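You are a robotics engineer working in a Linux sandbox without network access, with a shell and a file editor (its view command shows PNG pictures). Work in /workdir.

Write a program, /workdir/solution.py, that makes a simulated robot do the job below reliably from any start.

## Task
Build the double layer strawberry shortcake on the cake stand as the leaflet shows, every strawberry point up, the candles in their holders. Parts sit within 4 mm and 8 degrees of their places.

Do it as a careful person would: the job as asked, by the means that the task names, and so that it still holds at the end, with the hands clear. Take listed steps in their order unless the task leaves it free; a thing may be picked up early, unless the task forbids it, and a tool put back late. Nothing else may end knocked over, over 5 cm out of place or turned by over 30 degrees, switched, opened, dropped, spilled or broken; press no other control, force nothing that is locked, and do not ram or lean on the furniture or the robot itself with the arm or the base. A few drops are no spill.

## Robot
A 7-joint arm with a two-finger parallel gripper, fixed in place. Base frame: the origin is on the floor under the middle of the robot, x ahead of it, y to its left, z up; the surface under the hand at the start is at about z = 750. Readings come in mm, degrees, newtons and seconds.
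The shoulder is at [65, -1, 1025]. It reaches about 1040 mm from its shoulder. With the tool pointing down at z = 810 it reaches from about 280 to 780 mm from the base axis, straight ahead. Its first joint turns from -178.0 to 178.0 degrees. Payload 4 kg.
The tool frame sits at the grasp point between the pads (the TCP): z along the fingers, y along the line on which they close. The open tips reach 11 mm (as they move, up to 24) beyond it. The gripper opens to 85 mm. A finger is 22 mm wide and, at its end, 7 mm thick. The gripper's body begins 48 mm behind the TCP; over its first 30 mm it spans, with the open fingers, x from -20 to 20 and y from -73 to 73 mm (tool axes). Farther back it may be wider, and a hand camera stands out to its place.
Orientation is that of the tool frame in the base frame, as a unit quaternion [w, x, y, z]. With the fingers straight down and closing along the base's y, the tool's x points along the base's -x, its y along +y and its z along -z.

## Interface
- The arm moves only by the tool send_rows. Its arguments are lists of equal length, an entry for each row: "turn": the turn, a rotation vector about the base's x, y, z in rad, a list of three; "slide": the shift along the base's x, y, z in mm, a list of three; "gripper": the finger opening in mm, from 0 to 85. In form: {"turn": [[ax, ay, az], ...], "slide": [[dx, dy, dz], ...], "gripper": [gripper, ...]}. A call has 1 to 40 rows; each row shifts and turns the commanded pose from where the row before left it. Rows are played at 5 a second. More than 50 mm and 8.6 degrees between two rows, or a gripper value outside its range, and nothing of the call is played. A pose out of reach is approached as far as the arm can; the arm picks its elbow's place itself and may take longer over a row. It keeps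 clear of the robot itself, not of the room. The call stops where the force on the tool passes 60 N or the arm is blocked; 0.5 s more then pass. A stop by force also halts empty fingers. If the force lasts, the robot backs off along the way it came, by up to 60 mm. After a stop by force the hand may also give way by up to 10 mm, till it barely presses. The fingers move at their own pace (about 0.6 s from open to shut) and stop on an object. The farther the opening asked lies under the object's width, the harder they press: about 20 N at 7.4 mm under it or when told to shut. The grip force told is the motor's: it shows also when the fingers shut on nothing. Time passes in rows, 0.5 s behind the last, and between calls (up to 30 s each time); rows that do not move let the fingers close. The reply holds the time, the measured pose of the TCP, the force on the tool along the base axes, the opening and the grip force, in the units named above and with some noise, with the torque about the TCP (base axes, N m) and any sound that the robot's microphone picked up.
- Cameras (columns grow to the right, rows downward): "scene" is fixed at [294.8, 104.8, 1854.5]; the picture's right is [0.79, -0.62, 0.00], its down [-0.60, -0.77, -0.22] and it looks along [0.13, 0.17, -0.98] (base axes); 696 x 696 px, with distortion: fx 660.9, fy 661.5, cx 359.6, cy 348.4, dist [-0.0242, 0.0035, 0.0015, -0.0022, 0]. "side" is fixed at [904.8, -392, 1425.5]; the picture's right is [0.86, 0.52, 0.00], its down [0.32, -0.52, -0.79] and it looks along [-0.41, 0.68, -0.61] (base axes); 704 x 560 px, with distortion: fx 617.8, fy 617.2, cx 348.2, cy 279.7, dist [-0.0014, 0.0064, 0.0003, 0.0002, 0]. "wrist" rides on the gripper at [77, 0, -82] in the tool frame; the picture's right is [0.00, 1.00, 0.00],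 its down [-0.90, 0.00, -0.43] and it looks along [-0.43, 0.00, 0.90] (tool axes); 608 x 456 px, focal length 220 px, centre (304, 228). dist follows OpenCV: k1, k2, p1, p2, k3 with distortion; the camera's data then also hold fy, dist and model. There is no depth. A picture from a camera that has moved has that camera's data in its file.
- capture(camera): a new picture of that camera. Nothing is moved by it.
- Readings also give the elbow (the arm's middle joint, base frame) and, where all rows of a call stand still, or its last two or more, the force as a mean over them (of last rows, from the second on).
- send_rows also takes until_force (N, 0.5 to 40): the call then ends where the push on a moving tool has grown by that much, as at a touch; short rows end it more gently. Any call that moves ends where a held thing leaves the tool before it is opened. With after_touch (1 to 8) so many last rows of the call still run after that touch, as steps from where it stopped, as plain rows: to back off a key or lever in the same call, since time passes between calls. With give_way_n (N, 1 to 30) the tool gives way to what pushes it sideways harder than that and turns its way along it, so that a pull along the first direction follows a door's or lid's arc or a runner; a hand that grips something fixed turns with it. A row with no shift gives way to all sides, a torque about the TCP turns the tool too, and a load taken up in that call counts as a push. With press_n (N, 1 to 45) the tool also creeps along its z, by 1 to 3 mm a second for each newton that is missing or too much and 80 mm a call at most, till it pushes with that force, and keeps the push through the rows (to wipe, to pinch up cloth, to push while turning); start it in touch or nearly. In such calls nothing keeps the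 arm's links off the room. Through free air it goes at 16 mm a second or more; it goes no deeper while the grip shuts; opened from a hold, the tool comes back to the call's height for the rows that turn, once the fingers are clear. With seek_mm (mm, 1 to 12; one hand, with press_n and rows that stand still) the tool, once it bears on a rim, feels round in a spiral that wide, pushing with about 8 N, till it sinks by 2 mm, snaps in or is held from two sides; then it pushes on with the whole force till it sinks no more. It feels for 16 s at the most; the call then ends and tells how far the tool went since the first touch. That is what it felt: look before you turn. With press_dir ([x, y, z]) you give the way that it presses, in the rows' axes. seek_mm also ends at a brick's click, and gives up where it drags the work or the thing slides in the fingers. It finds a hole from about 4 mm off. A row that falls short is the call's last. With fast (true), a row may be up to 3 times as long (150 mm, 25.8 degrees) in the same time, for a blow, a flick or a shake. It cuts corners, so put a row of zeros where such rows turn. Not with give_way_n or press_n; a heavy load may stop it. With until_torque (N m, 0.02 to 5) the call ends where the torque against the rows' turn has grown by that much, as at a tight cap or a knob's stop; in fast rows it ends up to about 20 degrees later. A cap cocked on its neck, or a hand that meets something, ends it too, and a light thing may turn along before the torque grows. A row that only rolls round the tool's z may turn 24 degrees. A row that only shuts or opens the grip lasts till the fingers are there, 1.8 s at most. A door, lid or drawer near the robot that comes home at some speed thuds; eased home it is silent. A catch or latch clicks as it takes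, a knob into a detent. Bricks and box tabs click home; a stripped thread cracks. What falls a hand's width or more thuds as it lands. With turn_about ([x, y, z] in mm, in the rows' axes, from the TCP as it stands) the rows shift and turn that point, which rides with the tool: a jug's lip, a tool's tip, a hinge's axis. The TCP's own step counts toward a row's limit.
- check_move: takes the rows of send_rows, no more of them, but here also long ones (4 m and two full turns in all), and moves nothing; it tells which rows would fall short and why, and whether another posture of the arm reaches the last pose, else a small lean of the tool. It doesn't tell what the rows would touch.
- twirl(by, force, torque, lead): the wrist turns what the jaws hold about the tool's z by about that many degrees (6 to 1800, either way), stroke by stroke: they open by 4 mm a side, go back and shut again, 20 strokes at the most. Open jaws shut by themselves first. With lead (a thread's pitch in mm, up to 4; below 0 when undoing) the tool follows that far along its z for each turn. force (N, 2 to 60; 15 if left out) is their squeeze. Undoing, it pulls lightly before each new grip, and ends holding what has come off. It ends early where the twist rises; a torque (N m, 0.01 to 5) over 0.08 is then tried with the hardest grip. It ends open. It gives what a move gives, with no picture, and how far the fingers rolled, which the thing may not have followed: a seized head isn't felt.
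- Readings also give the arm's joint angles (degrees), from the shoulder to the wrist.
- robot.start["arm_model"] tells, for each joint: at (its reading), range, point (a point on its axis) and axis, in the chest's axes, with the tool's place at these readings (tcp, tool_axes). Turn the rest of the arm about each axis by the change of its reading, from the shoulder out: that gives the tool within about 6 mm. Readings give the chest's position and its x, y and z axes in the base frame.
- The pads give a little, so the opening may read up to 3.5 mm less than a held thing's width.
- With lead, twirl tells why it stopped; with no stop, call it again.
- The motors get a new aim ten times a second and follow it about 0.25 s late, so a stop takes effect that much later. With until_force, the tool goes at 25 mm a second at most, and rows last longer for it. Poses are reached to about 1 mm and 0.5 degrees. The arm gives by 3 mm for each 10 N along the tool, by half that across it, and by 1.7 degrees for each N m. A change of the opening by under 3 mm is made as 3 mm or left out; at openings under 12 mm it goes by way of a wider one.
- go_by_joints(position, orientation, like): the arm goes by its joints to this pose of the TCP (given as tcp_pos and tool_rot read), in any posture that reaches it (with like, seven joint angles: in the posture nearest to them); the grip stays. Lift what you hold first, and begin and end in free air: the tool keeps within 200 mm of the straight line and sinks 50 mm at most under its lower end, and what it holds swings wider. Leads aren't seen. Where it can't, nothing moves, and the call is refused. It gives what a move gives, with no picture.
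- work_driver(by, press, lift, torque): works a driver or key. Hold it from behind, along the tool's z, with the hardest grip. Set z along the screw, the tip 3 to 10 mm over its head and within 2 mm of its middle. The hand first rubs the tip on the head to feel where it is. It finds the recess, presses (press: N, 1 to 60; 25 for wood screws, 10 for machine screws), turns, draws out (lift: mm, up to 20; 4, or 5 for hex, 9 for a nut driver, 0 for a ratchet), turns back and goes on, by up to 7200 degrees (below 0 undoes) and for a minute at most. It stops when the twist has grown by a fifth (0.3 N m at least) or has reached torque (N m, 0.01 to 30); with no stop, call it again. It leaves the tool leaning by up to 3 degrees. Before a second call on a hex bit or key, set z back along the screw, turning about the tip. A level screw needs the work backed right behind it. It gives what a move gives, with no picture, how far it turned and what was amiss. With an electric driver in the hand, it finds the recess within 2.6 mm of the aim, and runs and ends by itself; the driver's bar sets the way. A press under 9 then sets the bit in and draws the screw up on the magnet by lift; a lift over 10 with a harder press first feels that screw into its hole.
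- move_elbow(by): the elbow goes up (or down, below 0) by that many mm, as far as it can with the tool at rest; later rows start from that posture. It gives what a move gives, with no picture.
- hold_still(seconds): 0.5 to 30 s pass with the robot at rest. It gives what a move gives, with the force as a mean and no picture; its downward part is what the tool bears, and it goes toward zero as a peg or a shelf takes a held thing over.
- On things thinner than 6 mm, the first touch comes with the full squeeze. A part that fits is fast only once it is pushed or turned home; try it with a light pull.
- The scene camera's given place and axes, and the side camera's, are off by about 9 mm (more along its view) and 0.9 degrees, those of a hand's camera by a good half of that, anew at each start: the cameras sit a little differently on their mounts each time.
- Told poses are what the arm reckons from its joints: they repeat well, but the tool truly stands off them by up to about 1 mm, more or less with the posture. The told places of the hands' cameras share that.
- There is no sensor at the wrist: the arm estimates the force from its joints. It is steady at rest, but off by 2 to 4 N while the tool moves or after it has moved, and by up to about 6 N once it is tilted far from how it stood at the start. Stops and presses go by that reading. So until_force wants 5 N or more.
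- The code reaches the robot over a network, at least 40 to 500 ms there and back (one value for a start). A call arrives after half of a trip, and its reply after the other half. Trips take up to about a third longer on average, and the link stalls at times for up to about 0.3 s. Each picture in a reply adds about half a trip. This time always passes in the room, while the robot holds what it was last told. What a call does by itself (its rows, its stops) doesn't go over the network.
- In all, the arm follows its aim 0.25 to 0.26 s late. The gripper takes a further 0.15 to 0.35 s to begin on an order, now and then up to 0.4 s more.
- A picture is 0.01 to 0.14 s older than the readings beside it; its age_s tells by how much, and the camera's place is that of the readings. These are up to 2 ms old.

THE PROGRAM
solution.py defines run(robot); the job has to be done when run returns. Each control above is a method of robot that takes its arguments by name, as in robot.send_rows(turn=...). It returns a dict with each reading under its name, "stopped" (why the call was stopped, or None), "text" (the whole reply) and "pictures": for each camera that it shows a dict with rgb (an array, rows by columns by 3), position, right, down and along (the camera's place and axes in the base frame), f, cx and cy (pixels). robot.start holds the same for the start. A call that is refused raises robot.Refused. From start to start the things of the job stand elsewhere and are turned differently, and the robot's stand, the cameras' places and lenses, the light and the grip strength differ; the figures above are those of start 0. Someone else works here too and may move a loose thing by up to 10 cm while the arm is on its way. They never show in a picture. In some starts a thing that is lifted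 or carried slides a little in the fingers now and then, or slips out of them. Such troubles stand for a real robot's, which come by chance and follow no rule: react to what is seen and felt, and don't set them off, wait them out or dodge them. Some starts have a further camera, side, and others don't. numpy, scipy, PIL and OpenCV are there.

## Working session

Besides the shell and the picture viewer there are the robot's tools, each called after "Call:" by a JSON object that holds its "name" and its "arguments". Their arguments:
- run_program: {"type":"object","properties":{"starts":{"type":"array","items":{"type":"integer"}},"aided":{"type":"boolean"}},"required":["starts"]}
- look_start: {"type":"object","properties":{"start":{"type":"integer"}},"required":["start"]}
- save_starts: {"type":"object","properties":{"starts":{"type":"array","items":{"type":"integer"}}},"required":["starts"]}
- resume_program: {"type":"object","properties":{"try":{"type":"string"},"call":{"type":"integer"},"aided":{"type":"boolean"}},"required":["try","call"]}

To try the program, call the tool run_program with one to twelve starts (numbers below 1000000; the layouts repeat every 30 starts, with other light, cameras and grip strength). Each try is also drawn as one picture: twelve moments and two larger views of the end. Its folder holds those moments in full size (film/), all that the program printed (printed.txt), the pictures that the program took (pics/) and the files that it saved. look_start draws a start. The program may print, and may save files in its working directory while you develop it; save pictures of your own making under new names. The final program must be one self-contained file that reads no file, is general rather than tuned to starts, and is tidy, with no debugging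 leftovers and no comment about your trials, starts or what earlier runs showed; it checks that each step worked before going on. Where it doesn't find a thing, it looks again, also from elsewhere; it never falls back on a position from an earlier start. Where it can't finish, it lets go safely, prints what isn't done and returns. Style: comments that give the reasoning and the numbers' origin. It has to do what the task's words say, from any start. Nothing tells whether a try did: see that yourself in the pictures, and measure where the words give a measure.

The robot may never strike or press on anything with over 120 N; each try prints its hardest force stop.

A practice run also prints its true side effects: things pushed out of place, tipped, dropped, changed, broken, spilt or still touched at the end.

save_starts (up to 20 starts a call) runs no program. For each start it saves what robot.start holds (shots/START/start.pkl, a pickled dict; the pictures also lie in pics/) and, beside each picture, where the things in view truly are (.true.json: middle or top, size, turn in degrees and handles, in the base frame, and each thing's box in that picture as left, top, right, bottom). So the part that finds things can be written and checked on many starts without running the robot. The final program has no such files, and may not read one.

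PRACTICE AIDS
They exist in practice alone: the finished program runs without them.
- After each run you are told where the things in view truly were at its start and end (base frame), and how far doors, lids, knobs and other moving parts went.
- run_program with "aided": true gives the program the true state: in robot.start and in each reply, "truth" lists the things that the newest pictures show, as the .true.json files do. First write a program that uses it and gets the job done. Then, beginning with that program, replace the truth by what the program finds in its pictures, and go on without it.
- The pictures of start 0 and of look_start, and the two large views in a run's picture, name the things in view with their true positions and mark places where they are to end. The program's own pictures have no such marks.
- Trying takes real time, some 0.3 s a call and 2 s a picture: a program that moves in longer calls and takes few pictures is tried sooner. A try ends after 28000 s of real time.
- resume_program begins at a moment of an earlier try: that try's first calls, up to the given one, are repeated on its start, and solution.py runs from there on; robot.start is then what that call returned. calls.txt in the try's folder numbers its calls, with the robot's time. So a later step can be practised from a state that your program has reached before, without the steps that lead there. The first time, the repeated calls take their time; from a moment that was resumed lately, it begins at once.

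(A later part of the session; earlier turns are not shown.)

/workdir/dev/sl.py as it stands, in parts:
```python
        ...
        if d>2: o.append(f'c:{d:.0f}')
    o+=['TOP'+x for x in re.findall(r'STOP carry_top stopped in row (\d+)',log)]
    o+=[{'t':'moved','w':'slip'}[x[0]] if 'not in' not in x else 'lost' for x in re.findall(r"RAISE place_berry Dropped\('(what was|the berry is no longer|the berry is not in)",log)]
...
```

Call:
{"name": "run_program", "arguments": {"starts": [211,212,213,214,215,216,217,218,219,222], "aided": true}}

```text
start 211: the program ran to its end; ended at 1082 s after 500 calls; force stops 0; side effects: none; picture: runs/081_start211/film.png
truly, at the start (base frame, mm): cake stand middle [544.0, 365.0, 777.0], turned -45.0 degrees; bottom sponge layer middle [361.0, 585.0, 825.0], turned -35.0 degrees; top sponge layer middle [763.0, 181.0, 816.0], turned -35.0 degrees; hulled strawberry middle [295.0, 349.0, 777.0], turned -45.0 degrees; hulled strawberry middle [316.0, 421.0, 777.0], turned 2.0 degrees; hulled strawberry middle [241.0, 397.0, 777.0], turned 49.0 degrees; hulled strawberry middle [265.0, 472.0, 777.0], turned 96.0 degrees; hulled strawberry middle [194.0, 452.0, 777.0], turned 143.0 degrees; hulled strawberry middle [210.0, 519.0, 777.0], turned -170.0 degrees; hulled strawberry middle [145.0, 505.0, 777.0], turned -123.0 degrees; hulled strawberry middle [526.0, 114.0, 777.0], turned -76.0 degrees; hulled strawberry middle [596.0, 133.0, 777.0], turned -29.0 degrees; hulled strawberry middle [581.0, 67.0, 777.0], turned 18.0 degrees; hulled strawberry middle [646.0, 81.0, 777.0], turned 65.0 degrees; hulled strawberry middle [630.0, 14.0, 777.0], turned 112.0 degrees; hulled strawberry middle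 [701.0, 34.0, 777.0], turned 159.0 degrees
truly, at the end (base frame, mm): cake stand middle [544.0, 365.0, 777.0], turned -45.0 degrees; bottom sponge layer middle [544.0, 365.0, 821.0], turned -45.0 degrees; top sponge layer middle [544.0, 365.0, 883.0], turned -45.0 degrees; hulled strawberry middle [544.0, 290.0, 840.0], turned -68.0 degrees; hulled strawberry middle [491.0, 312.0, 840.0], turned -18.0 degrees; hulled strawberry middle [468.0, 366.0, 840.0], turned 28.0 degrees; hulled strawberry middle [491.0, 419.0, 840.0], turned 76.0 degrees; hulled strawberry middle [546.0, 441.0, 840.0], turned 115.0 degrees; hulled strawberry middle [599.0, 419.0, 840.0], turned 156.0 degrees; hulled strawberry middle [620.0, 365.0, 840.0], turned -165.0 degrees; hulled strawberry middle [597.0, 312.0, 840.0], turned -58.0 degrees; hulled strawberry middle [493.0, 415.0, 911.0], turned -1.0 degrees; hulled strawberry middle [614.0, 383.0, 911.0], turned -13.0 degrees; hulled strawberry middle [526.0, 296.0, 911.0], turned 88.0 degrees; hulled strawberry middle [563.0, 435.0, 911.0], turned 149.0 degrees; hulled strawberry middle [475.0, 347.0, 911.0], turned -168.0 degrees
The cake is built.

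start 212: the program ran to its end; ended at 1383 s after 682 calls; force stops 0; side effects: none; picture: runs/081_start212/film.png
truly, at the start (base frame, mm): cake stand middle [532.0, 380.0, 777.0], turned -44.0 degrees; bottom sponge layer middle [346.0, 597.0, 825.0], turned -34.0 degrees; top sponge layer middle [753.0, 198.0, 816.0], turned -34.0 degrees; hulled strawberry middle [282.0, 361.0, 777.0], turned -44.0 degrees; hulled strawberry middle [303.0, 433.0, 777.0], turned 3.0 degrees; hulled strawberry middle [228.0, 408.0, 777.0], turned 50.0 degrees; hulled strawberry middle [251.0, 483.0, 777.0], turned 97.0 degrees; hulled strawberry middle [180.0, 462.0, 777.0], turned 144.0 degrees; hulled strawberry middle [196.0, 529.0, 777.0], turned -169.0 degrees; hulled strawberry middle [131.0, 515.0, 777.0], turned -122.0 degrees; hulled strawberry middle [517.0, 129.0, 777.0], turned -75.0 degrees; hulled strawberry middle [587.0, 148.0, 777.0], turned -28.0 degrees; hulled strawberry middle [572.0, 82.0, 777.0], turned 19.0 degrees; hulled strawberry middle [637.0, 97.0, 777.0], turned 66.0 degrees; hulled strawberry middle [621.0, 30.0, 777.0], turned 113.0 degrees; hulled strawberry middle [693.0, 51.0, 777.0], turned 160.0 degrees
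truly, at the end (base frame, mm): cake stand middle [532.0, 380.0, 777.0], turned -45.0 degrees; bottom sponge layer middle [526.0, 382.0, 821.0], turned -48.0 degrees; top sponge layer middle [527.0, 382.0, 883.0], turned -44.0 degrees; hulled strawberry middle [523.0, 307.0, 840.0], turned -70.0 degrees; hulled strawberry middle [471.0, 331.0, 840.0], turned -22.0 degrees; hulled strawberry middle [452.0, 387.0, 840.0], turned 25.0 degrees; hulled strawberry middle [477.0, 439.0, 840.0], turned 73.0 degrees; hulled strawberry middle [531.0, 458.0, 840.0], turned 111.0 degrees; hulled strawberry middle [584.0, 432.0, 840.0], turned 153.0 degrees; hulled strawberry middle [602.0, 378.0, 840.0], turned -168.0 degrees; hulled strawberry middle [577.0, 325.0, 840.0], turned -46.0 degrees; hulled strawberry middle [476.0, 433.0, 911.0], turned 1.0 degrees; hulled strawberry middle [597.0, 402.0, 911.0], turned 45.0 degrees; hulled strawberry middle [510.0, 313.0, 911.0], turned 89.0 degrees; hulled strawberry middle [545.0, 451.0, 911.0], turned 150.0 degrees; hulled strawberry middle [458.0, 363.0, 911.0], turned -166.0 degrees
The cake is built.

start 213: the program ran to its end; ended at 930 s after 526 calls; force stops 0; side effects: none; picture: runs/081_start213/film.png
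truly, at the start (base frame, mm): cake stand middle [547.0, 365.0, 777.0], turned -45.0 degrees; bottom sponge layer middle [363.0, 584.0, 825.0], turned -35.0 degrees; top sponge layer middle [767.0, 181.0, 816.0], turned -35.0 degrees; hulled strawberry middle [298.0, 349.0, 777.0], turned -45.0 degrees; hulled strawberry middle [319.0, 421.0, 777.0], turned 2.0 degrees; hulled strawberry middle [244.0, 397.0, 777.0], turned 49.0 degrees; hulled strawberry middle [268.0, 471.0, 777.0], turned 96.0 degrees; hulled strawberry middle [197.0, 451.0, 777.0], turned 143.0 degrees; hulled strawberry middle [212.0, 518.0, 777.0], turned -170.0 degrees; hulled strawberry middle [148.0, 504.0, 777.0], turned -123.0 degrees; hulled strawberry middle [530.0, 114.0, 777.0], turned -76.0 degrees; hulled strawberry middle [600.0, 133.0, 777.0], turned -29.0 degrees; hulled strawberry middle [585.0, 67.0, 777.0], turned 18.0 degrees; hulled strawberry middle [650.0, 81.0, 777.0], turned 65.0 degrees; hulled strawberry middle [633.0, 14.0, 777.0], turned 112.0 degrees; hulled strawberry middle [705.0, 34.0, 777.0], turned 159.0 degrees
truly, at the end (base frame, mm): cake stand middle [547.0, 365.0, 777.0], turned -45.0 degrees; bottom sponge layer middle [547.0, 365.0, 821.0], turned -45.0 degrees; top sponge layer middle [548.0, 366.0, 883.0], turned -45.0 degrees; hulled strawberry middle [547.0, 289.0, 840.0], turned -67.0 degrees; hulled strawberry middle [494.0, 311.0, 840.0], turned -19.0 degrees; hulled strawberry middle [472.0, 364.0, 840.0], turned 28.0 degrees; hulled strawberry middle [493.0, 419.0, 840.0], turned 76.0 degrees; hulled strawberry middle [547.0, 440.0, 840.0], turned 115.0 degrees; hulled strawberry middle [601.0, 419.0, 840.0], turned 13.0 degrees; hulled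 strawberry middle [623.0, 366.0, 840.0], turned -166.0 degrees; hulled strawberry middle [600.0, 311.0, 840.0], turned -82.0 degrees; hulled strawberry middle [497.0, 416.0, 911.0], turned 0.0 degrees; hulled strawberry middle [617.0, 384.0, 911.0], turned 43.0 degrees; hulled strawberry middle [530.0, 296.0, 911.0], turned 88.0 degrees; hulled strawberry middle [567.0, 435.0, 911.0], turned 148.0 degrees; hulled strawberry middle [479.0, 347.0, 911.0], turned -168.0 degrees
The cake is built.

start 214: the program ran to its end; ended at 982 s after 516 calls; force stops 0; side effects: none; picture: runs/081_start214/film.png
truly, at the start (base frame, mm): cake stand middle [547.0, 365.0, 777.0], turned -45.0 degrees; bottom sponge layer middle [363.0, 584.0, 825.0], turned -35.0 degrees; top sponge layer middle [767.0, 181.0, 816.0], turned -35.0 degrees; hulled strawberry middle [298.0, 349.0, 777.0], turned -45.0 degrees; hulled strawberry middle [319.0, 421.0, 777.0], turned 2.0 degrees; hulled strawberry middle [244.0, 397.0, 777.0], turned 49.0 degrees; hulled strawberry middle [268.0, 471.0, 777.0], turned 96.0 degrees; hulled strawberry middle [196.0, 451.0, 777.0], turned 143.0 degrees; hulled strawberry middle [212.0, 518.0, 777.0], turned -170.0 degrees; hulled strawberry middle [148.0, 504.0, 777.0], turned -123.0 degrees; hulled strawberry middle [530.0, 114.0, 777.0], turned -76.0 degrees; hulled strawberry middle [600.0, 133.0, 777.0], turned -29.0 degrees; hulled strawberry middle [585.0, 67.0, 777.0], turned 18.0 degrees; hulled strawberry middle [650.0, 81.0, 777.0], turned 65.0 degrees; hulled strawberry middle [633.0, 14.0, 777.0], turned 112.0 degrees; hulled strawberry middle [705.0, 34.0, 777.0], turned 159.0 degrees
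truly, at the end (base frame, mm): cake stand middle [547.0, 365.0, 777.0], turned -45.0 degrees; bottom sponge layer middle [547.0, 365.0, 821.0], turned -45.0 degrees; top sponge layer middle [547.0, 364.0, 883.0], turned -45.0 degrees; hulled strawberry middle [547.0, 289.0, 840.0], turned -66.0 degrees; hulled strawberry middle [624.0, 366.0, 840.0], turned 5.0 degrees; hulled strawberry middle [472.0, 365.0, 840.0], turned 28.0 degrees; hulled strawberry middle [493.0, 418.0, 840.0], turned 76.0 degrees; hulled strawberry middle [547.0, 441.0, 840.0], turned 116.0 degrees; hulled strawberry middle [601.0, 418.0, 840.0], turned 156.0 degrees; hulled strawberry middle [494.0, 312.0, 840.0], turned -157.0 degrees; hulled strawberry middle [601.0, 311.0, 840.0], turned -60.0 degrees; hulled strawberry middle [496.0, 415.0, 911.0], turned -1.0 degrees; hulled strawberry middle [617.0, 382.0, 911.0], turned 44.0 degrees; hulled strawberry middle [529.0, 295.0, 911.0], turned 88.0 degrees; hulled strawberry middle [567.0, 433.0, 911.0], turned -162.0 degrees; hulled strawberry middle [478.0, 346.0, 911.0], turned -168.0 degrees
The cake is built.

start 215: the program ran to its end; ended at 929 s after 486 calls; force stops 0; side effects: none; picture: runs/081_start215/film.png
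truly, at the start (base frame, mm): cake stand middle [539.0, 379.0, 777.0], turned -45.0 degrees; bottom sponge layer middle [355.0, 598.0, 825.0], turned -35.0 degrees; top sponge layer middle [758.0, 195.0, 816.0], turned -35.0 degrees; hulled strawberry middle [289.0, 363.0, 777.0], turned -45.0 degrees; hulled strawberry middle [311.0, 435.0, 777.0], turned 2.0 degrees; hulled strawberry middle [236.0, 411.0, 777.0], turned 49.0 degrees; hulled strawberry middle [259.0, 485.0, 777.0], turned 96.0 degrees; hulled strawberry middle [188.0, 465.0, 777.0], turned 143.0 degrees; hulled strawberry middle [204.0, 532.0, 777.0], turned -170.0 degrees; hulled strawberry middle [139.0, 518.0, 777.0], turned -123.0 degrees; hulled strawberry middle [521.0, 128.0, 777.0], turned -76.0 degrees; hulled strawberry middle [591.0, 147.0, 777.0], turned -29.0 degrees; hulled strawberry middle [576.0, 81.0, 777.0], turned 18.0 degrees; hulled strawberry middle [641.0, 95.0, 777.0], turned 65.0 degrees; hulled strawberry middle [625.0, 28.0, 777.0], turned 112.0 degrees; hulled strawberry middle [696.0, 48.0, 777.0], turned 159.0 degrees
truly, at the end (base frame, mm): cake stand middle [539.0, 379.0, 777.0], turned -45.0 degrees; bottom sponge layer middle [539.0, 379.0, 821.0], turned -45.0 degrees; top sponge layer middle [539.0, 379.0, 883.0], turned -45.0 degrees; hulled strawberry middle [539.0, 303.0, 840.0], turned -68.0 degrees; hulled strawberry middle [485.0, 325.0, 840.0], turned -19.0 degrees; hulled strawberry middle [463.0, 378.0, 840.0], turned 28.0 degrees; hulled strawberry middle [485.0, 432.0, 840.0], turned 75.0 degrees; hulled strawberry middle [539.0, 455.0, 840.0], turned 115.0 degrees; hulled strawberry middle [592.0, 431.0, 840.0], turned 157.0 degrees;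 hulled strawberry middle [615.0, 378.0, 840.0], turned -157.0 degrees; hulled strawberry middle [592.0, 325.0, 840.0], turned -60.0 degrees; hulled strawberry middle [489.0, 430.0, 911.0], turned -1.0 degrees; hulled strawberry middle [609.0, 396.0, 911.0], turned 43.0 degrees; hulled strawberry middle [521.0, 309.0, 911.0], turned 88.0 degrees; hulled strawberry middle [558.0, 448.0, 911.0], turned 148.0 degrees; hulled strawberry middle [469.0, 360.0, 911.0], turned -168.0 degrees
The cake is built.

start 216: the program ran to its end; ended at 802 s after 439 calls; force stops 0; side effects: none; picture: runs/081_start216/film.png
truly, at the start (base frame, mm): cake stand middle [547.0, 365.0, 777.0], turned -45.0 degrees; bottom sponge layer middle [363.0, 584.0, 825.0], turned -35.0 degrees; top sponge layer middle [767.0, 181.0, 816.0], turned -35.0 degrees; hulled strawberry middle [298.0, 349.0, 777.0], turned -45.0 degrees; hulled strawberry middle [319.0, 421.0, 777.0], turned 2.0 degrees; hulled strawberry middle [244.0, 397.0, 777.0], turned 49.0 degrees; hulled strawberry middle [268.0, 471.0, 777.0], turned 96.0 degrees; hulled strawberry middle [197.0, 451.0, 777.0], turned 143.0 degrees; hulled strawberry middle [212.0, 518.0, 777.0], turned -170.0 degrees; hulled strawberry middle [148.0, 504.0, 777.0], turned -123.0 degrees; hulled strawberry middle [530.0, 114.0, 777.0], turned -76.0 degrees; hulled strawberry middle [600.0, 133.0, 777.0], turned -29.0 degrees; hulled strawberry middle [585.0, 67.0, 777.0], turned 18.0 degrees; hulled strawberry middle [650.0, 81.0, 777.0], turned 65.0 degrees; hulled strawberry middle [633.0, 14.0, 777.0], turned 112.0 degrees; hulled strawberry middle [705.0, 34.0, 777.0], turned 159.0 degrees
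truly, at the end (base frame, mm): cake stand middle [547.0, 365.0, 777.0], turned -45.0 degrees; bottom sponge layer middle [547.0, 365.0, 821.0], turned -45.0 degrees; top sponge layer middle [547.0, 365.0, 883.0], turned -45.0 degrees; hulled strawberry middle [547.0, 289.0, 840.0], turned -67.0 degrees; hulled strawberry middle [493.0, 311.0, 840.0], turned -18.0 degrees; hulled strawberry middle [471.0, 366.0, 840.0], turned 29.0 degrees; hulled strawberry middle [493.0, 419.0, 840.0], turned 77.0 degrees; hulled strawberry middle [547.0, 442.0, 840.0], turned 115.0 degrees; hulled strawberry middle [599.0, 419.0, 840.0], turned 172.0 degrees; hulled strawberry middle [622.0, 366.0, 840.0], turned -165.0 degrees; hulled strawberry middle [600.0, 311.0, 840.0], turned -61.0 degrees; hulled strawberry middle [496.0, 416.0, 911.0], turned -1.0 degrees; hulled strawberry middle [616.0, 384.0, 911.0], turned 43.0 degrees; hulled strawberry middle [528.0, 295.0, 911.0], turned 89.0 degrees; hulled strawberry middle [565.0, 434.0, 911.0], turned 149.0 degrees; hulled strawberry middle [478.0, 346.0, 911.0], turned 30.0 degrees
Stopped, as a fallen candle lies where the fingers have no room. Not done: the candles, the last check

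start 217: the program ran to its end; ended at 920 s after 448 calls; force stops 0; side effects: cake candle2 on the floor; picture: runs/081_start217/film.png
truly, at the start (base frame, mm): cake stand middle [570.0, 347.0, 777.0], turned -45.0 degrees; bottom sponge layer middle [387.0, 567.0, 825.0], turned -35.0 degrees; top sponge layer middle [788.0, 163.0, 816.0], turned -35.0 degrees; hulled strawberry middle [320.0, 332.0, 777.0], turned -45.0 degrees; hulled strawberry middle [342.0, 404.0, 777.0], turned 2.0 degrees; hulled strawberry middle [267.0, 380.0, 777.0], turned 49.0 degrees; hulled strawberry middle [290.0, 455.0, 777.0], turned 96.0 degrees; hulled strawberry middle [219.0, 435.0, 777.0], turned 143.0 degrees; hulled strawberry middle [236.0, 502.0, 777.0], turned -170.0 degrees; hulled strawberry middle [171.0, 488.0, 777.0], turned -123.0 degrees; hulled strawberry middle [552.0, 97.0, 777.0], turned -76.0 degrees; hulled strawberry middle [622.0, 115.0, 777.0], turned -29.0 degrees; hulled strawberry middle [606.0, 49.0, 777.0], turned 18.0 degrees; hulled strawberry middle [671.0, 63.0, 777.0], turned 65.0 degrees; hulled strawberry middle [655.0, -4.0, 777.0], turned 112.0 degrees; hulled strawberry middle [726.0, 16.0, 777.0], turned 159.0 degrees
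truly, at the end (base frame, mm): cake stand middle [570.0, 347.0, 777.0], turned -45.0 degrees; bottom sponge layer middle [570.0, 347.0, 821.0], turned -45.0 degrees; top sponge layer middle [570.0, 347.0, 883.0], turned -46.0 degrees; hulled strawberry middle [570.0, 271.0, 840.0], turned -66.0 degrees; hulled strawberry middle [516.0, 295.0, 840.0], turned -20.0 degrees; hulled strawberry middle [493.0, 349.0, 840.0], turned 29.0 degrees; hulled strawberry middle [516.0, 401.0, 840.0], turned 76.0 degrees; hulled strawberry middle [571.0, 424.0, 840.0], turned 116.0 degrees; hulled strawberry middle [624.0, 400.0, 840.0], turned 157.0 degrees; hulled strawberry middle [646.0, 347.0, 840.0], turned -166.0 degrees; hulled strawberry middle [623.0, 293.0, 840.0], turned -61.0 degrees; hulled strawberry middle [520.0, 399.0, 911.0], turned -1.0 degrees; hulled strawberry middle [639.0, 365.0, 911.0], turned 42.0 degrees; hulled strawberry middle [551.0, 278.0, 911.0], turned 88.0 degrees; hulled strawberry middle [590.0, 417.0, 911.0], turned 147.0 degrees; hulled strawberry middle [501.0, 330.0, 911.0], turned -169.0 degrees
Stopped, as no loose candle was found. Not done: the candles, the last check

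start 218: the program ran to its end; ended at 942 s after 457 calls; force stops 0; side effects: none; picture: runs/081_start218/film.png
truly, at the start (base frame, mm): cake stand middle [535.0, 376.0, 777.0], turned -45.0 degrees; bottom sponge layer middle [351.0, 595.0, 825.0], turned -35.0 degrees; top sponge layer middle [755.0, 192.0, 816.0], turned -35.0 degrees; hulled strawberry middle [286.0, 359.0, 777.0], turned -45.0 degrees; hulled strawberry middle [307.0, 431.0, 777.0], turned 2.0 degrees; hulled strawberry middle [232.0, 407.0, 777.0], turned 49.0 degrees; hulled strawberry middle [255.0, 482.0, 777.0], turned 96.0 degrees; hulled strawberry middle [184.0, 461.0, 777.0], turned 143.0 degrees; hulled strawberry middle [200.0, 528.0, 777.0], turned -170.0 degrees; hulled strawberry middle [135.0, 514.0, 777.0], turned -123.0 degrees; hulled strawberry middle [518.0, 125.0, 777.0], turned -76.0 degrees; hulled strawberry middle [588.0, 144.0, 777.0], turned -29.0 degrees; hulled strawberry middle [573.0, 78.0, 777.0], turned 18.0 degrees; hulled strawberry middle [638.0, 92.0, 777.0], turned 65.0 degrees; hulled strawberry middle [622.0, 25.0, 777.0], turned 112.0 degrees; hulled strawberry middle [693.0, 46.0, 777.0], turned 159.0 degrees
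truly, at the end (base frame, mm): cake stand middle [535.0, 376.0, 777.0], turned -45.0 degrees; bottom sponge layer middle [535.0, 376.0, 821.0], turned -45.0 degrees; top sponge layer middle [536.0, 376.0, 883.0], turned -45.0 degrees; hulled strawberry middle [536.0, 300.0, 840.0], turned -68.0 degrees; hulled strawberry middle [482.0, 322.0, 840.0], turned -19.0 degrees; hulled strawberry middle [459.0, 375.0, 840.0], turned 28.0 degrees; hulled strawberry middle [482.0, 430.0, 840.0], turned 76.0 degrees; hulled strawberry middle [536.0, 452.0, 840.0], turned 115.0 degrees; hulled strawberry middle [590.0, 430.0, 840.0], turned 156.0 degrees; hulled strawberry middle [611.0, 376.0, 840.0], turned -166.0 degrees; hulled strawberry middle [589.0, 322.0, 840.0], turned -24.0 degrees; hulled strawberry middle [485.0, 427.0, 911.0], turned 2.0 degrees; hulled strawberry middle [605.0, 394.0, 911.0], turned 42.0 degrees; hulled strawberry middle [518.0, 307.0, 911.0], turned 88.0 degrees; hulled strawberry middle [555.0, 445.0, 911.0], turned 150.0 degrees; hulled strawberry middle [467.0, 359.0, 911.0], turned -167.0 degrees
Stopped, as a candle stands where the fingers have no room. Not done: the candles, the last check

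start 219: the program ran to its end; ended at 1180 s after 546 calls; force stops 0; side effects: cake candle1 on the floor; picture: runs/081_start219/film.png
truly, at the start (base frame, mm): cake stand middle [534.0, 375.0, 777.0], turned -45.0 degrees; bottom sponge layer middle [350.0, 594.0, 825.0], turned -35.0 degrees; top sponge layer middle [754.0, 192.0, 816.0], turned -35.0 degrees; hulled strawberry middle [285.0, 359.0, 777.0], turned -45.0 degrees; hulled strawberry middle [306.0, 431.0, 777.0], turned 2.0 degrees; hulled strawberry middle [231.0, 407.0, 777.0], turned 49.0 degrees; hulled strawberry middle [254.0, 481.0, 777.0], turned 96.0 degrees; hulled strawberry middle [183.0, 461.0, 777.0], turned 143.0 degrees; hulled strawberry middle [199.0, 528.0, 777.0], turned -170.0 degrees; hulled strawberry middle [135.0, 514.0, 777.0], turned -123.0 degrees; hulled strawberry middle [517.0, 125.0, 777.0], turned -76.0 degrees; hulled strawberry middle [587.0, 144.0, 777.0], turned -29.0 degrees; hulled strawberry middle [572.0, 78.0, 777.0], turned 18.0 degrees; hulled strawberry middle [637.0, 92.0, 777.0], turned 65.0 degrees; hulled strawberry middle [620.0, 24.0, 777.0], turned 112.0 degrees; hulled strawberry middle [692.0, 45.0, 777.0], turned 159.0 degrees
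truly, at the end (base frame, mm): cake stand middle [534.0, 375.0, 777.0], turned -45.0 degrees; bottom sponge layer middle [534.0, 376.0, 821.0], turned -45.0 degrees; top sponge layer middle [534.0, 375.0, 883.0], turned -45.0 degrees; hulled strawberry middle [535.0, 299.0, 840.0], turned -67.0 degrees; hulled strawberry middle [482.0, 322.0, 840.0], turned -19.0 degrees; hulled strawberry middle [457.0, 375.0, 840.0], turned 28.0 degrees; hulled strawberry middle [481.0, 428.0, 840.0], turned 75.0 degrees; hulled strawberry middle [534.0, 452.0, 840.0], turned 121.0 degrees; hulled strawberry middle [588.0, 429.0, 840.0], turned -39.0 degrees; hulled strawberry middle [610.0, 375.0, 840.0], turned -165.0 degrees; hulled strawberry middle [588.0, 322.0, 840.0], turned -61.0 degrees; hulled strawberry middle [483.0, 425.0, 911.0], turned -1.0 degrees; hulled strawberry middle [603.0, 394.0, 911.0], turned 43.0 degrees; hulled strawberry middle [515.0, 306.0, 911.0], turned 90.0 degrees; hulled strawberry middle [553.0, 445.0, 911.0], turned 30.0 degrees; hulled strawberry middle [464.0, 356.0, 911.0], turned -167.0 degrees
Stopped, as no loose candle was found. Not done: the candles, the last check

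start 222: the program ran to its end; ended at 965 s after 511 calls; force stops 0; side effects: none; picture: runs/081_start222/film.png
truly, at the start (base frame, mm): cake stand middle [547.0, 365.0, 777.0], turned -45.0 degrees; bottom sponge layer middle [363.0, 584.0, 825.0], turned -35.0 degrees; top sponge layer middle [767.0, 181.0, 816.0], turned -35.0 degrees; hulled strawberry middle [298.0, 349.0, 777.0], turned -45.0 degrees; hulled strawberry middle [319.0, 421.0, 777.0], turned 2.0 degrees; hulled strawberry middle [244.0, 397.0, 777.0], turned 49.0 degrees; hulled strawberry middle [268.0, 471.0, 777.0], turned 96.0 degrees; hulled strawberry middle [197.0, 451.0, 777.0], turned 143.0 degrees; hulled strawberry middle [212.0, 518.0, 777.0], turned -170.0 degrees; hulled strawberry middle [148.0, 504.0, 777.0], turned -123.0 degrees; hulled strawberry middle [530.0, 114.0, 777.0], turned -76.0 degrees; hulled strawberry middle [600.0, 133.0, 777.0], turned -29.0 degrees; hulled strawberry middle [585.0, 67.0, 777.0], turned 18.0 degrees; hulled strawberry middle [650.0, 81.0, 777.0], turned 65.0 degrees; hulled strawberry middle [633.0, 14.0, 777.0], turned 112.0 degrees; hulled strawberry middle [705.0, 34.0, 777.0], turned 159.0 degrees
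truly, at the end (base frame, mm): cake stand middle [547.0, 365.0, 777.0], turned -45.0 degrees; bottom sponge layer middle [548.0, 365.0, 821.0], turned -45.0 degrees; top sponge layer middle [548.0, 364.0, 883.0], turned -44.0 degrees; hulled strawberry middle [548.0, 289.0, 840.0], turned -67.0 degrees; hulled strawberry middle [494.0, 311.0, 840.0], turned -18.0 degrees; hulled strawberry middle [471.0, 366.0, 840.0], turned 28.0 degrees; hulled strawberry middle [493.0, 419.0, 840.0], turned 76.0 degrees; hulled strawberry middle [548.0, 441.0, 840.0], turned 116.0 degrees; hulled strawberry middle [600.0, 419.0, 840.0], turned 20.0 degrees; hulled strawberry middle [623.0, 365.0, 840.0], turned -167.0 degrees; hulled strawberry middle [601.0, 311.0, 840.0], turned -61.0 degrees; hulled strawberry middle [496.0, 414.0, 911.0], turned -1.0 degrees; hulled strawberry middle [617.0, 383.0, 911.0], turned 43.0 degrees; hulled strawberry middle [530.0, 294.0, 911.0], turned 89.0 degrees; hulled strawberry middle [566.0, 434.0, 911.0], turned 153.0 degrees; hulled strawberry middle [478.0, 345.0, 911.0], turned -168.0 degrees
Stopped, as a place is out of reach. Not done: the candles, the last check
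```

```bash
cd /workdir; for d in runs/081_*; do echo "== $d"; grep "FAKE\|RAISE\|STOP\|= inspect\|= feel\|> put_on\|> pick_lying" $d/log.txt | grep -v feel_height | sed 's/ stand \[.*//; s/\[(\[.*//; s/stopped in row//' | cut -c1-130; done
```

```text
== runs/081_start211
FAKE slip place_berry 8 at [527.1 114.3 836.6]
  RAISE place_berry Dropped('what was held slipped out of the fingers')
  = inspect [526.7 113.9 762.6] yaw -0.0 axis [  1.9   2.5 100. ] 
FAKE slip place_berry 11 at [613.4 372.7 964.7]
  RAISE place_berry Dropped('what was held slipped out of the fingers')
  = inspect [613.7 377.7 912. ] yaw 2.9 axis [ 8.9 98.3 16.3] 
> put_on_tin c311 t680
  = inspect [364.2 588.4 791.7] yaw -0.0 axis [-7.1 -2.8 99.7] 
FAKE slip insert_candle 1 at [449.9 200.  916. ]
  RAISE insert_candle Dropped('what was held slipped out of the fingers')
  = inspect [449.2 199.1 771.2] yaw -0.0 axis [ -0.   -0.2 100. ] []
== runs/081_start212
FAKE slip place_berry 8 at [579.7 310.3 901.3]
  RAISE place_berry Dropped('what was held slipped out of the fingers')
  = inspect [658.2 235.3 780.3] yaw -15.6 axis [ 26.2  91.2 -31.5] 
  = inspect [635.  249.6 780.8] yaw -13.3 axis [ 23.1  89.8 -37.4] 
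> put_on_tin c253 t519
  RAISE put_on_tin Dropped('what was held slipped out of the fingers')
  = inspect [420.9 572.6 781.9] yaw 31.2 axis [ 53.  -72.1 -44.7] 
> put_on_tin c291 t600
  = inspect [341.3 590.  790.6] yaw 0.0 axis [-0.7  4.1 99.9] 
FAKE slip place_berry 11 at [515.1 337.9 920.9]
  RAISE place_berry Dropped('what was held slipped out of the fingers')
  = inspect [521.5 337.1 828.5] yaw 0.7 axis [ 12.  -21.9  96.8] 
  = inspect [521.8 337.7 828.1] yaw 0.3 axis [  5.  -24.8  96.7] 
> put_on_tin c376 t767
  = inspect [344.4 595.7 790.6] yaw -0.0 axis [  0.6   3.  100. ] 
FAKE slip insert_candle 3 at [365.1 282.  865.1]
  RAISE insert_candle Dropped('what was held slipped out of the fingers')
  = inspect [366.3 282.1 771.2] yaw 0.0 axis [  0.1  -0.4 100. ] []
== runs/081_start213
FAKE slip place_berry 2 at [559.5 429.2 900.9]
  RAISE place_berry Dropped('what was held slipped out of the fingers')
  = inspect [552.8 429.5 827.1] yaw 0.0 axis [-10.6  -0.2  99.4] 
> put_on_tin c123 t260
  = inspect [362.  585.7 790.4] yaw 0.0 axis [  0.5  -0.7 100. ] 
  RAISE place_berry Dropped('the berry is no longer where it was')
  = inspect [552.5 175.9 762.4] yaw -0.0 axis [ 4.6 -0.5 99.9] 
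FAKE slip place_berry 13 at [558.2 247.5 951.2]
  RAISE place_berry Dropped('what was held slipped out of the fingers')
  = inspect [545.8  90.5 762.6] yaw 0.0 axis [-4.2 -0.4 99.9] 
FAKE slip insert_candle 1 at [451.8 199.5 879.2]
  RAISE insert_candle Dropped('what was held slipped out of the fingers')
  = inspect [450.1 199.6 770.7] yaw 0.0 axis [  0.8  -0.6 100. ] []
== runs/081_start214
FAKE slip place_berry 1 at [417.  425.3 894. ]
  RAISE place_berry Dropped('what was held slipped out of the fingers')
  = inspect [376.1 469.3 762. ] yaw 0.0 axis [-0.4  5.6 99.8] 
  RAISE place_berry Dropped('the berry is no longer where it was')
  = inspect [416.9 428.2 762.1] yaw -0.0 axis [ 2.8  1.8 99.9] 
  RAISE place_berry Dropped('the berry is no longer where it was')
FAKE slip place_berry 12 at [627.   49.9 835.4]
  RAISE place_berry Dropped('what was held slipped out of the fingers')
  = inspect [627.   52.7 762.3] yaw -0.0 axis [  1.5   0.3 100. ] 
FAKE slip insert_candle 1 at [459.8 211.1 935.8]
  RAISE insert_candle Dropped('what was held slipped out of the fingers')
  = inspect [460.8 212.5 771. ] yaw 0.0 axis [  0.7  -0.2 100. ] []
== runs/081_start215
FAKE slip place_berry 1 at [377.3 448.3 861.8]
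  RAISE place_berry Dropped('what was held slipped out of the fingers')
  = inspect [395.1 443.2 762.5] yaw -0.0 axis [  0.2   3.1 100. ] 
FAKE slip place_berry 10 at [671.6 -26.9 836.1]
  RAISE place_berry Dropped('what was held slipped out of the fingers')
  = inspect [673.2 -26.5 762.4] yaw 0.0 axis [-5.4  0.7 99.9] []
FAKE slip insert_candle 1 at [500.7 304.3 993.3]
  RAISE insert_candle Dropped('what was held slipped out of the fingers')
  = inspect [504.9 318.8 906.3] yaw -35.7 axis [70.6 68.8 17. ] 
> pick_lying_candle c419 t774
  STOP feel_candle  19: the force on the tool changed by as much  [346.7, 582.0, 845.0] 7.5 28.6
  = feel_candle [-51.3   0.4  27.8] yaw 81.6 axis [ 98.9   0.7 -14.9] []
== runs/081_start216
FAKE slip place_berry 2 at [537.8 434.3 900.4]
  RAISE place_berry Dropped('what was held slipped out of the fingers')
  = inspect [541.2 410.5 844.3] yaw -170.1 axis [ 88.9  19.9 -41.1] 
> put_on_tin c98 t217
  RAISE put_on_tin Dropped('what was held slipped out of the fingers')
  = inspect [463.7 525.3 762.3] yaw -0.0 axis [ 0.6  5.9 99.8] 
FAKE slip place_berry 14 at [538.9 260.1 952.7]
  RAISE place_berry Dropped('what was held slipped out of the fingers')
  = inspect [531.2 174.  762.7] yaw 0.1 axis [-4.8  2.8 99.8] 
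FAKE slip insert_candle 2 at [550.1 335.3 986.9]
  RAISE insert_candle Dropped('what was held slipped out of the fingers')
  = inspect [541.4 345.  900.8] yaw -47.2 axis [73.2 68.1 -0.3] []
> pick_lying_candle c438 t800
  RAISE pick_lying_candle Trouble('a fallen candle lies where the fingers have no room')
  RAISE place_candle Trouble('a fallen candle lies where the fingers have no room')
== runs/081_start217
FAKE slip place_berry 6 at [512.6 296.3 900.9]
  RAISE place_berry Dropped('what was held slipped out of the fingers')
  = inspect [516.2 294.3 825.9] yaw -0.0 axis [ -2.5  -0.9 100. ] 
FAKE slip insert_candle 2 at [443.  219.7 919.6]
  RAISE insert_candle Dropped('what was held slipped out of the fingers')
  RAISE place_candle Trouble('no loose candle was found')
== runs/081_start218
FAKE slip place_berry 8 at [559.1 237.8 897.3]
  RAISE place_berry Dropped('what was held slipped out of the fingers')
  = inspect [618.4 173.3 762.6] yaw -0.0 axis [ -0.7  -1.9 100. ] 
FAKE slip place_berry 13 at [584.8 154.7 866.6]
  RAISE place_berry Dropped('what was held slipped out of the fingers')
  = inspect [585.3 153.2 762.6] yaw 0.0 axis [-3.3  0.2 99.9] 
FAKE slip insert_candle 3 at [418.5 315.3 974.8]
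  RAISE insert_candle Dropped('what was held slipped out of the fingers')
  = inspect [447.  333.6 787.1] yaw -0.0 axis [  1.6  -2.  100. ] []
  RAISE place_candle Trouble('a candle stands where the fingers have no room')
== runs/081_start219
FAKE slip place_berry 2 at [548.2 438.7 901.1]
  RAISE place_berry Dropped('what was held slipped out of the fingers')
  = inspect [556.5 421.8 844.4] yaw 52.0 axis [ 42.9 -81.1 -39.9] 
> put_on_tin c105 t270
  = inspect [343.1 587.9 810.5] yaw -77.7 axis [ 72.2  51.8 -45.8] 
> put_on_tin c139 t336
  = inspect [347.4 587.6 790.6] yaw 0.0 axis [-1.1  3.2 99.9] 
  RAISE place_berry Dropped('the berry is no longer where it was')
  = inspect [202.3 512.1 762.7] yaw -0.0 axis [-2.7 -2.6 99.9] 
FAKE slip place_berry 12 at [569.9 339.6 970.8]
  RAISE place_berry Dropped('what was held slipped out of the fingers')
  = inspect [564.5 339.2 900.3] yaw 1.3 axis [-29.8  16.6  94. ] 
> put_on_tin c388 t850
  = inspect [350.6 594.7 790.6] yaw 0.0 axis [  2.5  -0.6 100. ] 
FAKE slip insert_candle 3 at [369.2 279.4 915.8]
  RAISE insert_candle Dropped('what was held slipped out of the fingers')
  RAISE place_candle Trouble('no loose candle was found')
== runs/081_start222
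FAKE slip place_berry 2 at [484.5 448.5 900.2]
  RAISE place_berry Dropped('what was held slipped out of the fingers')
  = inspect [424.4 514.3 774. ] yaw 14.3 axis [-50.2  78.2  37. ] 
> put_on_tin c110 t240
  = inspect [362.  585.4 789.9] yaw 0.0 axis [ -0.2   0.2 100. ] 
FAKE slip place_berry 12 at [620.7  93.7 845.6]
  RAISE place_berry Dropped('what was held slipped out of the fingers')
  = inspect [618.8 101.4 762.1] yaw -0.0 axis [ 4.5  2.3 99.9] 
FAKE slip insert_candle 3 at [451.7 320.4 991.6]
  RAISE insert_candle Dropped('what was held slipped out of the fingers')
  = inspect [490.6 287.5 900.5] yaw -39.4 axis [63.4 77.3 -0. ] []
> pick_lying_candle c491 t916
  RAISE insert_candle Trouble('a place is out of reach')
  RAISE place_candle Trouble('a place is out of reach')
```

```bash
cd /workdir && awk '/FAKE slip place_berry 8/,/> place_top/' runs/081_start212/log.txt | grep -v "fit check\|fit inspect" | cut -c1-190 | awk 'NR<150' | grep -v "^    fit find_stray"
```

```text
FAKE slip place_berry 8 at [579.7 310.3 901.3] stand [530.9 379.2 761.9]
#39 c208 t431 place_berry [585.2, 326.2, 901.1] w26.8/0.0 F [1.8, -0.8, -0.7]
  RAISE place_berry Dropped('what was held slipped out of the fingers')
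> recover_berry c208 t431
#40 c209 t431 find_stray [585.2, 326.2, 901.1] w26.8/0.0 F [1.8, -0.8, -0.7]
> inspect c209 t431
#41 c211 t435 inspect [534.2, 315.4, 893.0] w60.0/0.0 F [-0.2, -0.6, -0.5]
#42 c213 t438 inspect [656.7, 242.6, 878.7] w60.0/0.1 F [1.1, 2.0, -0.4]
#43 c215 t442 inspect [610.9, 109.9, 846.4] w60.0/0.1 F [-0.6, -1.6, -1.0]
#44 c217 t446 inspect [536.5, 170.7, 847.0] w60.0/0.0 F [1.8, 0.0, 0.0]
#45 c219 t450 inspect [660.5, 241.3, 877.8] w60.0/0.1 F [-0.8, 0.0, -0.1]
#46 c221 t453 inspect [753.8, 132.7, 878.4] w60.0/0.0 F [0.9, -1.6, 0.3]
  = inspect [658.2 235.3 780.3] yaw -15.6 axis [ 26.2  91.2 -31.5] [([662.0, 249.0, 775.0], -14.0, 101)]
  grip take_berry 32.8 -> 34.0/0.0 Fz -0.6
  grip take_berry -1 -> 34.0/0.1 Fz -0.7
  grip take_berry 37.8 -> 38.0/0.0 Fz -1.7
  grip take_berry 32.2 -> 32.5/0.8 Fz -1.5
  grip take_berry -1 -> 32.5/0.8 Fz -1.7
  grip recover_berry 40.0 -> 40.0/0.0 Fz -1.5
#47 c237 t487 recover_berry [599.9, 214.2, 884.1] w84.8/0.2 F [0.6, -1.0, -1.2]
#48 c238 t487 find_stray [599.9, 214.2, 884.1] w84.8/0.2 F [0.6, -1.0, -1.2]
> inspect c238 t487
#49 c240 t492 inspect [508.0, 330.0, 894.2] w60.0/0.1 F [1.0, -0.3, 0.6]
#50 c242 t495 inspect [633.2, 262.7, 892.6] w60.0/0.0 F [0.2, -0.9, -1.8]
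#51 c244 t498 inspect [592.6, 126.7, 846.2] w60.0/0.1 F [0.5, 0.6, 0.0]
  = inspect [635.  249.6 780.8] yaw -13.3 axis [ 23.1  89.8 -37.4] [([640.0, 264.0, 774.0], -17.0, 115)]
  grip take_berry 31.4 -> 30.8/1.1 Fz 0.6
  grip take_berry -1 -> 30.8/0.4 Fz 0.6
> put_on_tin c253 t519
#52 c256 t533 put_on_tin [337.6, 581.7, 835.8] w30.8/0.0 F [-2.3, -3.4, -1.7]
  RAISE put_on_tin Dropped('what was held slipped out of the fingers')
#53 c258 t542 recover_berry [578.1, 227.8, 893.7] w85.2/0.0 F [0.9, 0.6, 0.5]
#54 c259 t542 find_stray [578.1, 227.8, 893.7] w85.2/0.0 F [0.9, 0.6, 0.5]
#55 c261 t547 find_stray [407.5, 269.9, 1013.2] w85.2/0.1 F [1.1, -0.5, -1.8]
> inspect c261 t547
#56 c263 t552 inspect [283.2, 553.9, 846.7] w60.4/0.1 F [1.8, -0.6, -0.2]
#57 c265 t556 inspect [425.1, 559.6, 846.9] w60.4/0.0 F [0.8, 1.1, -0.2]
#58 c267 t559 inspect [457.5, 421.3, 892.6] w60.4/0.1 F [1.6, -0.5, 0.2]
  = inspect [420.9 572.6 781.9] yaw 31.2 axis [ 53.  -72.1 -44.7] [([430.0, 562.0, 774.0], -20.0, 115)]
  grip take_berry 28.4 -> 28.4/0.1 Fz -0.6
  grip take_berry -1 -> 28.4/0.0 Fz -0.6
  grip take_berry 33.4 -> 33.2/0.1 Fz -0.6
  grip take_berry 27.8 -> 28.4/0.1 Fz -0.7
  grip take_berry -1 -> 28.4/0.0 Fz -0.7
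  grip take_berry 33.4 -> 33.2/0.0 Fz -0.7
  grip take_berry 27.3 -> 27.2/0.1 Fz -0.3
  grip take_berry -1 -> 27.2/0.3 Fz -0.4
  grip take_berry 33.4 -> 33.2/0.1 Fz -0.5
  grip take_berry 27.1 -> 27.2/0.2 Fz -0.5
  grip take_berry -1 -> 27.2/0.2 Fz -0.5
  grip take_berry 33.4 -> 33.2/0.2 Fz -0.5
  grip take_berry 26.9 -> 27.6/0.0 Fz -0.5
  grip take_berry -1 -> 27.2/0.0 Fz -0.5
  grip take_berry 33.4 -> 33.2/0.0 Fz -0.5
  grip take_berry 26.6 -> 26.8/1.3 Fz -0.5
  grip take_berry -1 -> 26.8/0.9 Fz -0.4
> put_on_tin c291 t600
  grip put_on_tin 38.8 -> 38.8/0.2 Fz -1.0
#59 c298 t625 put_on_tin [314.1, 542.9, 901.2] w85.2/0.1 F [1.7, -0.5, -0.9]
#60 c299 t625 find_stray [314.1, 542.9, 901.2] w85.2/0.1 F [1.7, -0.5, -0.9]
> inspect c299 t625
#61 c301 t629 inspect [198.5, 564.1, 874.3] w60.0/0.0 F [1.4, 0.5, -0.6]
#62 c303 t633 inspect [338.4, 585.8, 873.7] w60.0/0.2 F [1.8, 0.3, -1.3]
#63 c305 t636 inspect [389.1, 453.8, 875.5] w60.0/0.0 F [1.1, -0.8, -0.1]
  = inspect [341.3 590.  790.6] yaw 0.0 axis [-0.7  4.1 99.9] [([342.0, 591.0, 805.0], -135.0, 0)]
> place_berry c305 t636
#64 c307 t640 pick_berry [340.8, 591.0, 881.3] w40.0/0.1 F [2.4, -0.1, -1.3]
    fit pick_berry BERRY [341.1 590.5 790.6] moved [-0.1 -0.   0. ] yaw 0.0 tilt 0.0 share 0.67 | vs truth [-0.9 -0.5  0.6] tilt 0
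  grip take_berry 28.3 -> 28.4/0.4 Fz 0.7
  grip take_berry -1 -> 28.4/0.2 Fz 0.7
  grip take_berry 33.3 -> 33.2/0.0 Fz 0.6
  grip take_berry 27.7 -> 28.4/0.1 Fz 0.7
  grip take_berry -1 -> 28.4/0.3 Fz 0.8
  grip take_berry 33.3 -> 33.2/0.1 Fz 0.7
  grip take_berry 27.2 -> 28.1/0.5 Fz 0.6
  grip take_berry -1 -> 28.1/1.4 Fz 0.6
#65 c322 t666 place_berry [585.7, 325.7, 900.6] w28.1/1.2 F [0.5, 0.7, -1.2]
    fit approach BOTTOM [523.7 381.4 824.1] moved [-1.3 -0.9  0. ] yaw -3.0 tilt 0.0 share 0.42 | vs truth [-2.3 -0.6 -1.4] tilt 0 yaw -48.0
    lead 5.6 off 7.6
#66 c324 t670 find_layer [481.0, 343.1, 934.8] w28.1/1.3 F [1.5, 1.1, -0.7]
    fit find_layer BOTTOM [525.5 381.3 824.1] moved [ 0.5 -1.   0. ] yaw -3.1 tilt 0.0 share 0.62 | vs truth [-0.5 -0.7 -1.4] tilt 0 yaw -48.0
    lead 12.7 off 5.8
FAKE slip place_berry 11 at [515.1 337.9 920.9] stand [525.4 381.2 761.9]
#67 c326 t673 place_berry [579.3, 327.9, 900.1] w27.6/0.1 F [1.3, -1.1, -1.0]
  RAISE place_berry Dropped('what was held slipped out of the fingers')
> recover_berry c326 t673
#68 c327 t673 find_stray [579.3, 327.9, 900.1] w27.6/0.1 F [1.3, -1.1, -1.0]
> inspect c327 t673
#69 c329 t678 inspect [378.8, 379.2, 909.2] w60.8/0.1 F [0.8, -0.1, -0.5]
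#70 c331 t682 inspect [514.7, 336.3, 908.6] w60.8/0.0 F [2.2, -0.4, -0.3]
#71 c333 t685 inspect [499.0, 194.3, 908.5] w60.8/0.1 F [1.0, 0.2, -0.3]
  = inspect [521.5 337.1 828.5] yaw 0.7 axis [ 12.  -21.9  96.8] [([524.0, 334.0, 842.0], -169.0, 18)]
  grip take_berry 28.4 -> 28.8/0.1 Fz 0.5
  grip take_berry -1 -> 28.8/0.1 Fz 0.4
  grip take_berry 33.4 -> 33.5/0.0 Fz 0.4
  grip take_berry 27.8 -> 28.1/1.0 Fz 0.4
  grip take_berry -1 -> 28.1/0.7 Fz 0.3
#72 c346 t711 recover_berry [523.1, 334.8, 884.0] w27.6/0.0 F [1.9, 1.2, 0.1]
#73 c348 t718 recover_berry [469.3, 303.6, 895.0] w85.2/0.0 F [-0.1, 0.8, -0.1]
#74 c349 t718 find_stray [469.3, 303.6, 895.0] w85.2/0.0 F [-0.1, 0.8, -0.1]
> inspect c349 t718
#75 c351 t722 inspect [382.9, 376.0, 908.3] w60.0/0.1 F [1.5, -1.2, -1.6]
#76 c353 t726 inspect [518.2, 332.7, 908.5] w60.0/0.1 F [1.6, -0.1, -0.4]
#77 c355 t729 inspect [501.9, 191.2, 908.6] w60.0/0.1 F [-0.1, -1.4, 0.7]
  = inspect [521.8 337.7 828.1] yaw 0.3 axis [  5.  -24.8  96.7] [([523.0, 334.0, 842.0], -170.0, 17)]
  grip take_berry 28.4 -> 28.1/0.1 Fz 0.0
  grip take_berry -1 -> 28.1/0.0 Fz 0.0
  grip take_berry 33.4 -> 33.2/0.1 Fz 0.0
  grip take_berry 27.8 -> 28.1/0.0 Fz 0.0
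  grip take_berry -1 -> 28.1/0.0 Fz 0.0
  grip take_berry 33.4 -> 33.2/0.0 Fz 0.0
  grip take_berry 27.3 -> 27.2/0.4 Fz 0.0
  grip take_berry -1 -> 27.2/0.3 Fz -0.1
  grip take_berry 33.4 -> 33.2/0.1 Fz 0.0
  grip take_berry 27.1 -> 27.6/0.1 Fz -0.1
  grip take_berry -1 -> 27.6/0.1 Fz -0.1
  grip take_berry 33.4 -> 33.2/0.1 Fz 0.0
  grip take_berry 26.9 -> 27.6/0.8 Fz 0.0
  grip take_berry -1 -> 27.6/0.8 Fz -0.1
> put_on_tin c376 t767
  grip put_on_tin 39.6 -> 39.6/0.0 Fz -1.4
#78 c382 t784 put_on_tin [313.5, 542.8, 900.3] w85.2/0.1 F [1.4, -0.2, -1.2]
#79 c383 t784 find_stray [313.5, 542.8, 900.3] w85.2/0.1 F [1.4, -0.2, -1.2]
> inspect c383 t784
#80 c385 t789 inspect [202.0, 569.8, 874.8] w60.4/0.0 F [2.2, -1.3, -2.0]
#81 c387 t792 inspect [341.8, 591.3, 874.9] w60.4/0.1 F [1.4, 0.3, -1.6]
#82 c389 t795 inspect [391.2, 460.2, 874.8] w60.4/0.1 F [0.3, -0.5, 0.3]
  = inspect [344.4 595.7 790.6] yaw -0.0 axis [  0.6   3.  100. ] [([345.0, 597.0, 805.0], -16.0, 0)]
> place_berry c389 t795
#83 c391 t800 pick_berry [344.4, 595.4, 880.5] w40.4/0.0 F [1.3, -2.1, 0.3]
    fit pick_berry BERRY [344.5 596.5 790.5] moved [-0.   0.4  0. ] yaw 0.0 tilt 0.0 share 0.70 | vs truth [-0.5 -0.5  0.5] tilt 0
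  grip take_berry 28.4 -> 28.4/0.6 Fz -1.6
  grip take_berry -1 -> 28.4/0.1 Fz -1.7
  grip take_berry 33.4 -> 33.2/0.0 Fz -1.6
  grip take_berry 27.8 -> 28.4/0.1 Fz -1.7
  grip take_berry -1 -> 28.4/0.1 Fz -1.7
  grip take_berry 33.4 -> 33.2/0.0 Fz -1.7
  grip take_berry 27.3 -> 28.1/1.1 Fz -1.6
  grip take_berry -1 -> 28.1/1.1 Fz -1.6
#84 c406 t825 place_berry [576.2, 324.7, 900.2] w28.1/1.1 F [1.4, 0.5, 0.0]
    fit approach BOTTOM [523.8 381.5 824.1] moved [1.4 0.2 0. ] yaw -3.1 tilt 0.0 share 0.43 | vs truth [-2.2 -0.5 -0.4] tilt 0 yaw -48.0
    lead 5.4 off 1.6
    fit place_berry BERRY [575.8 324.9 869.6] moved [-0.1  0.2 -0. ] yaw -30.2 tilt 0.3 share 0.68 | vs truth [-0.2 -0.1  0.6] tilt 0
  grip place_berry 37.0 -> 36.9/0.0 Fz -0.7
#85 c414 t838 place_berry [576.6, 324.2, 900.2] w36.9/0.0 F [3.3, -0.6, 0.1]
    fit place_berry BERRY [575.7 323.6 824.1] moved [-0.4 -1.   0. ] yaw 0.0 tilt 0.0 share 0.76 | vs truth [-1.3 -0.4 -0.9] tilt 0
  = error 1.06
> check_berries c414 t838
#86 c416 t842 check_berries [473.6, 343.6, 961.8] w85.2/0.1 F [2.1, -1.4, 0.2]
```

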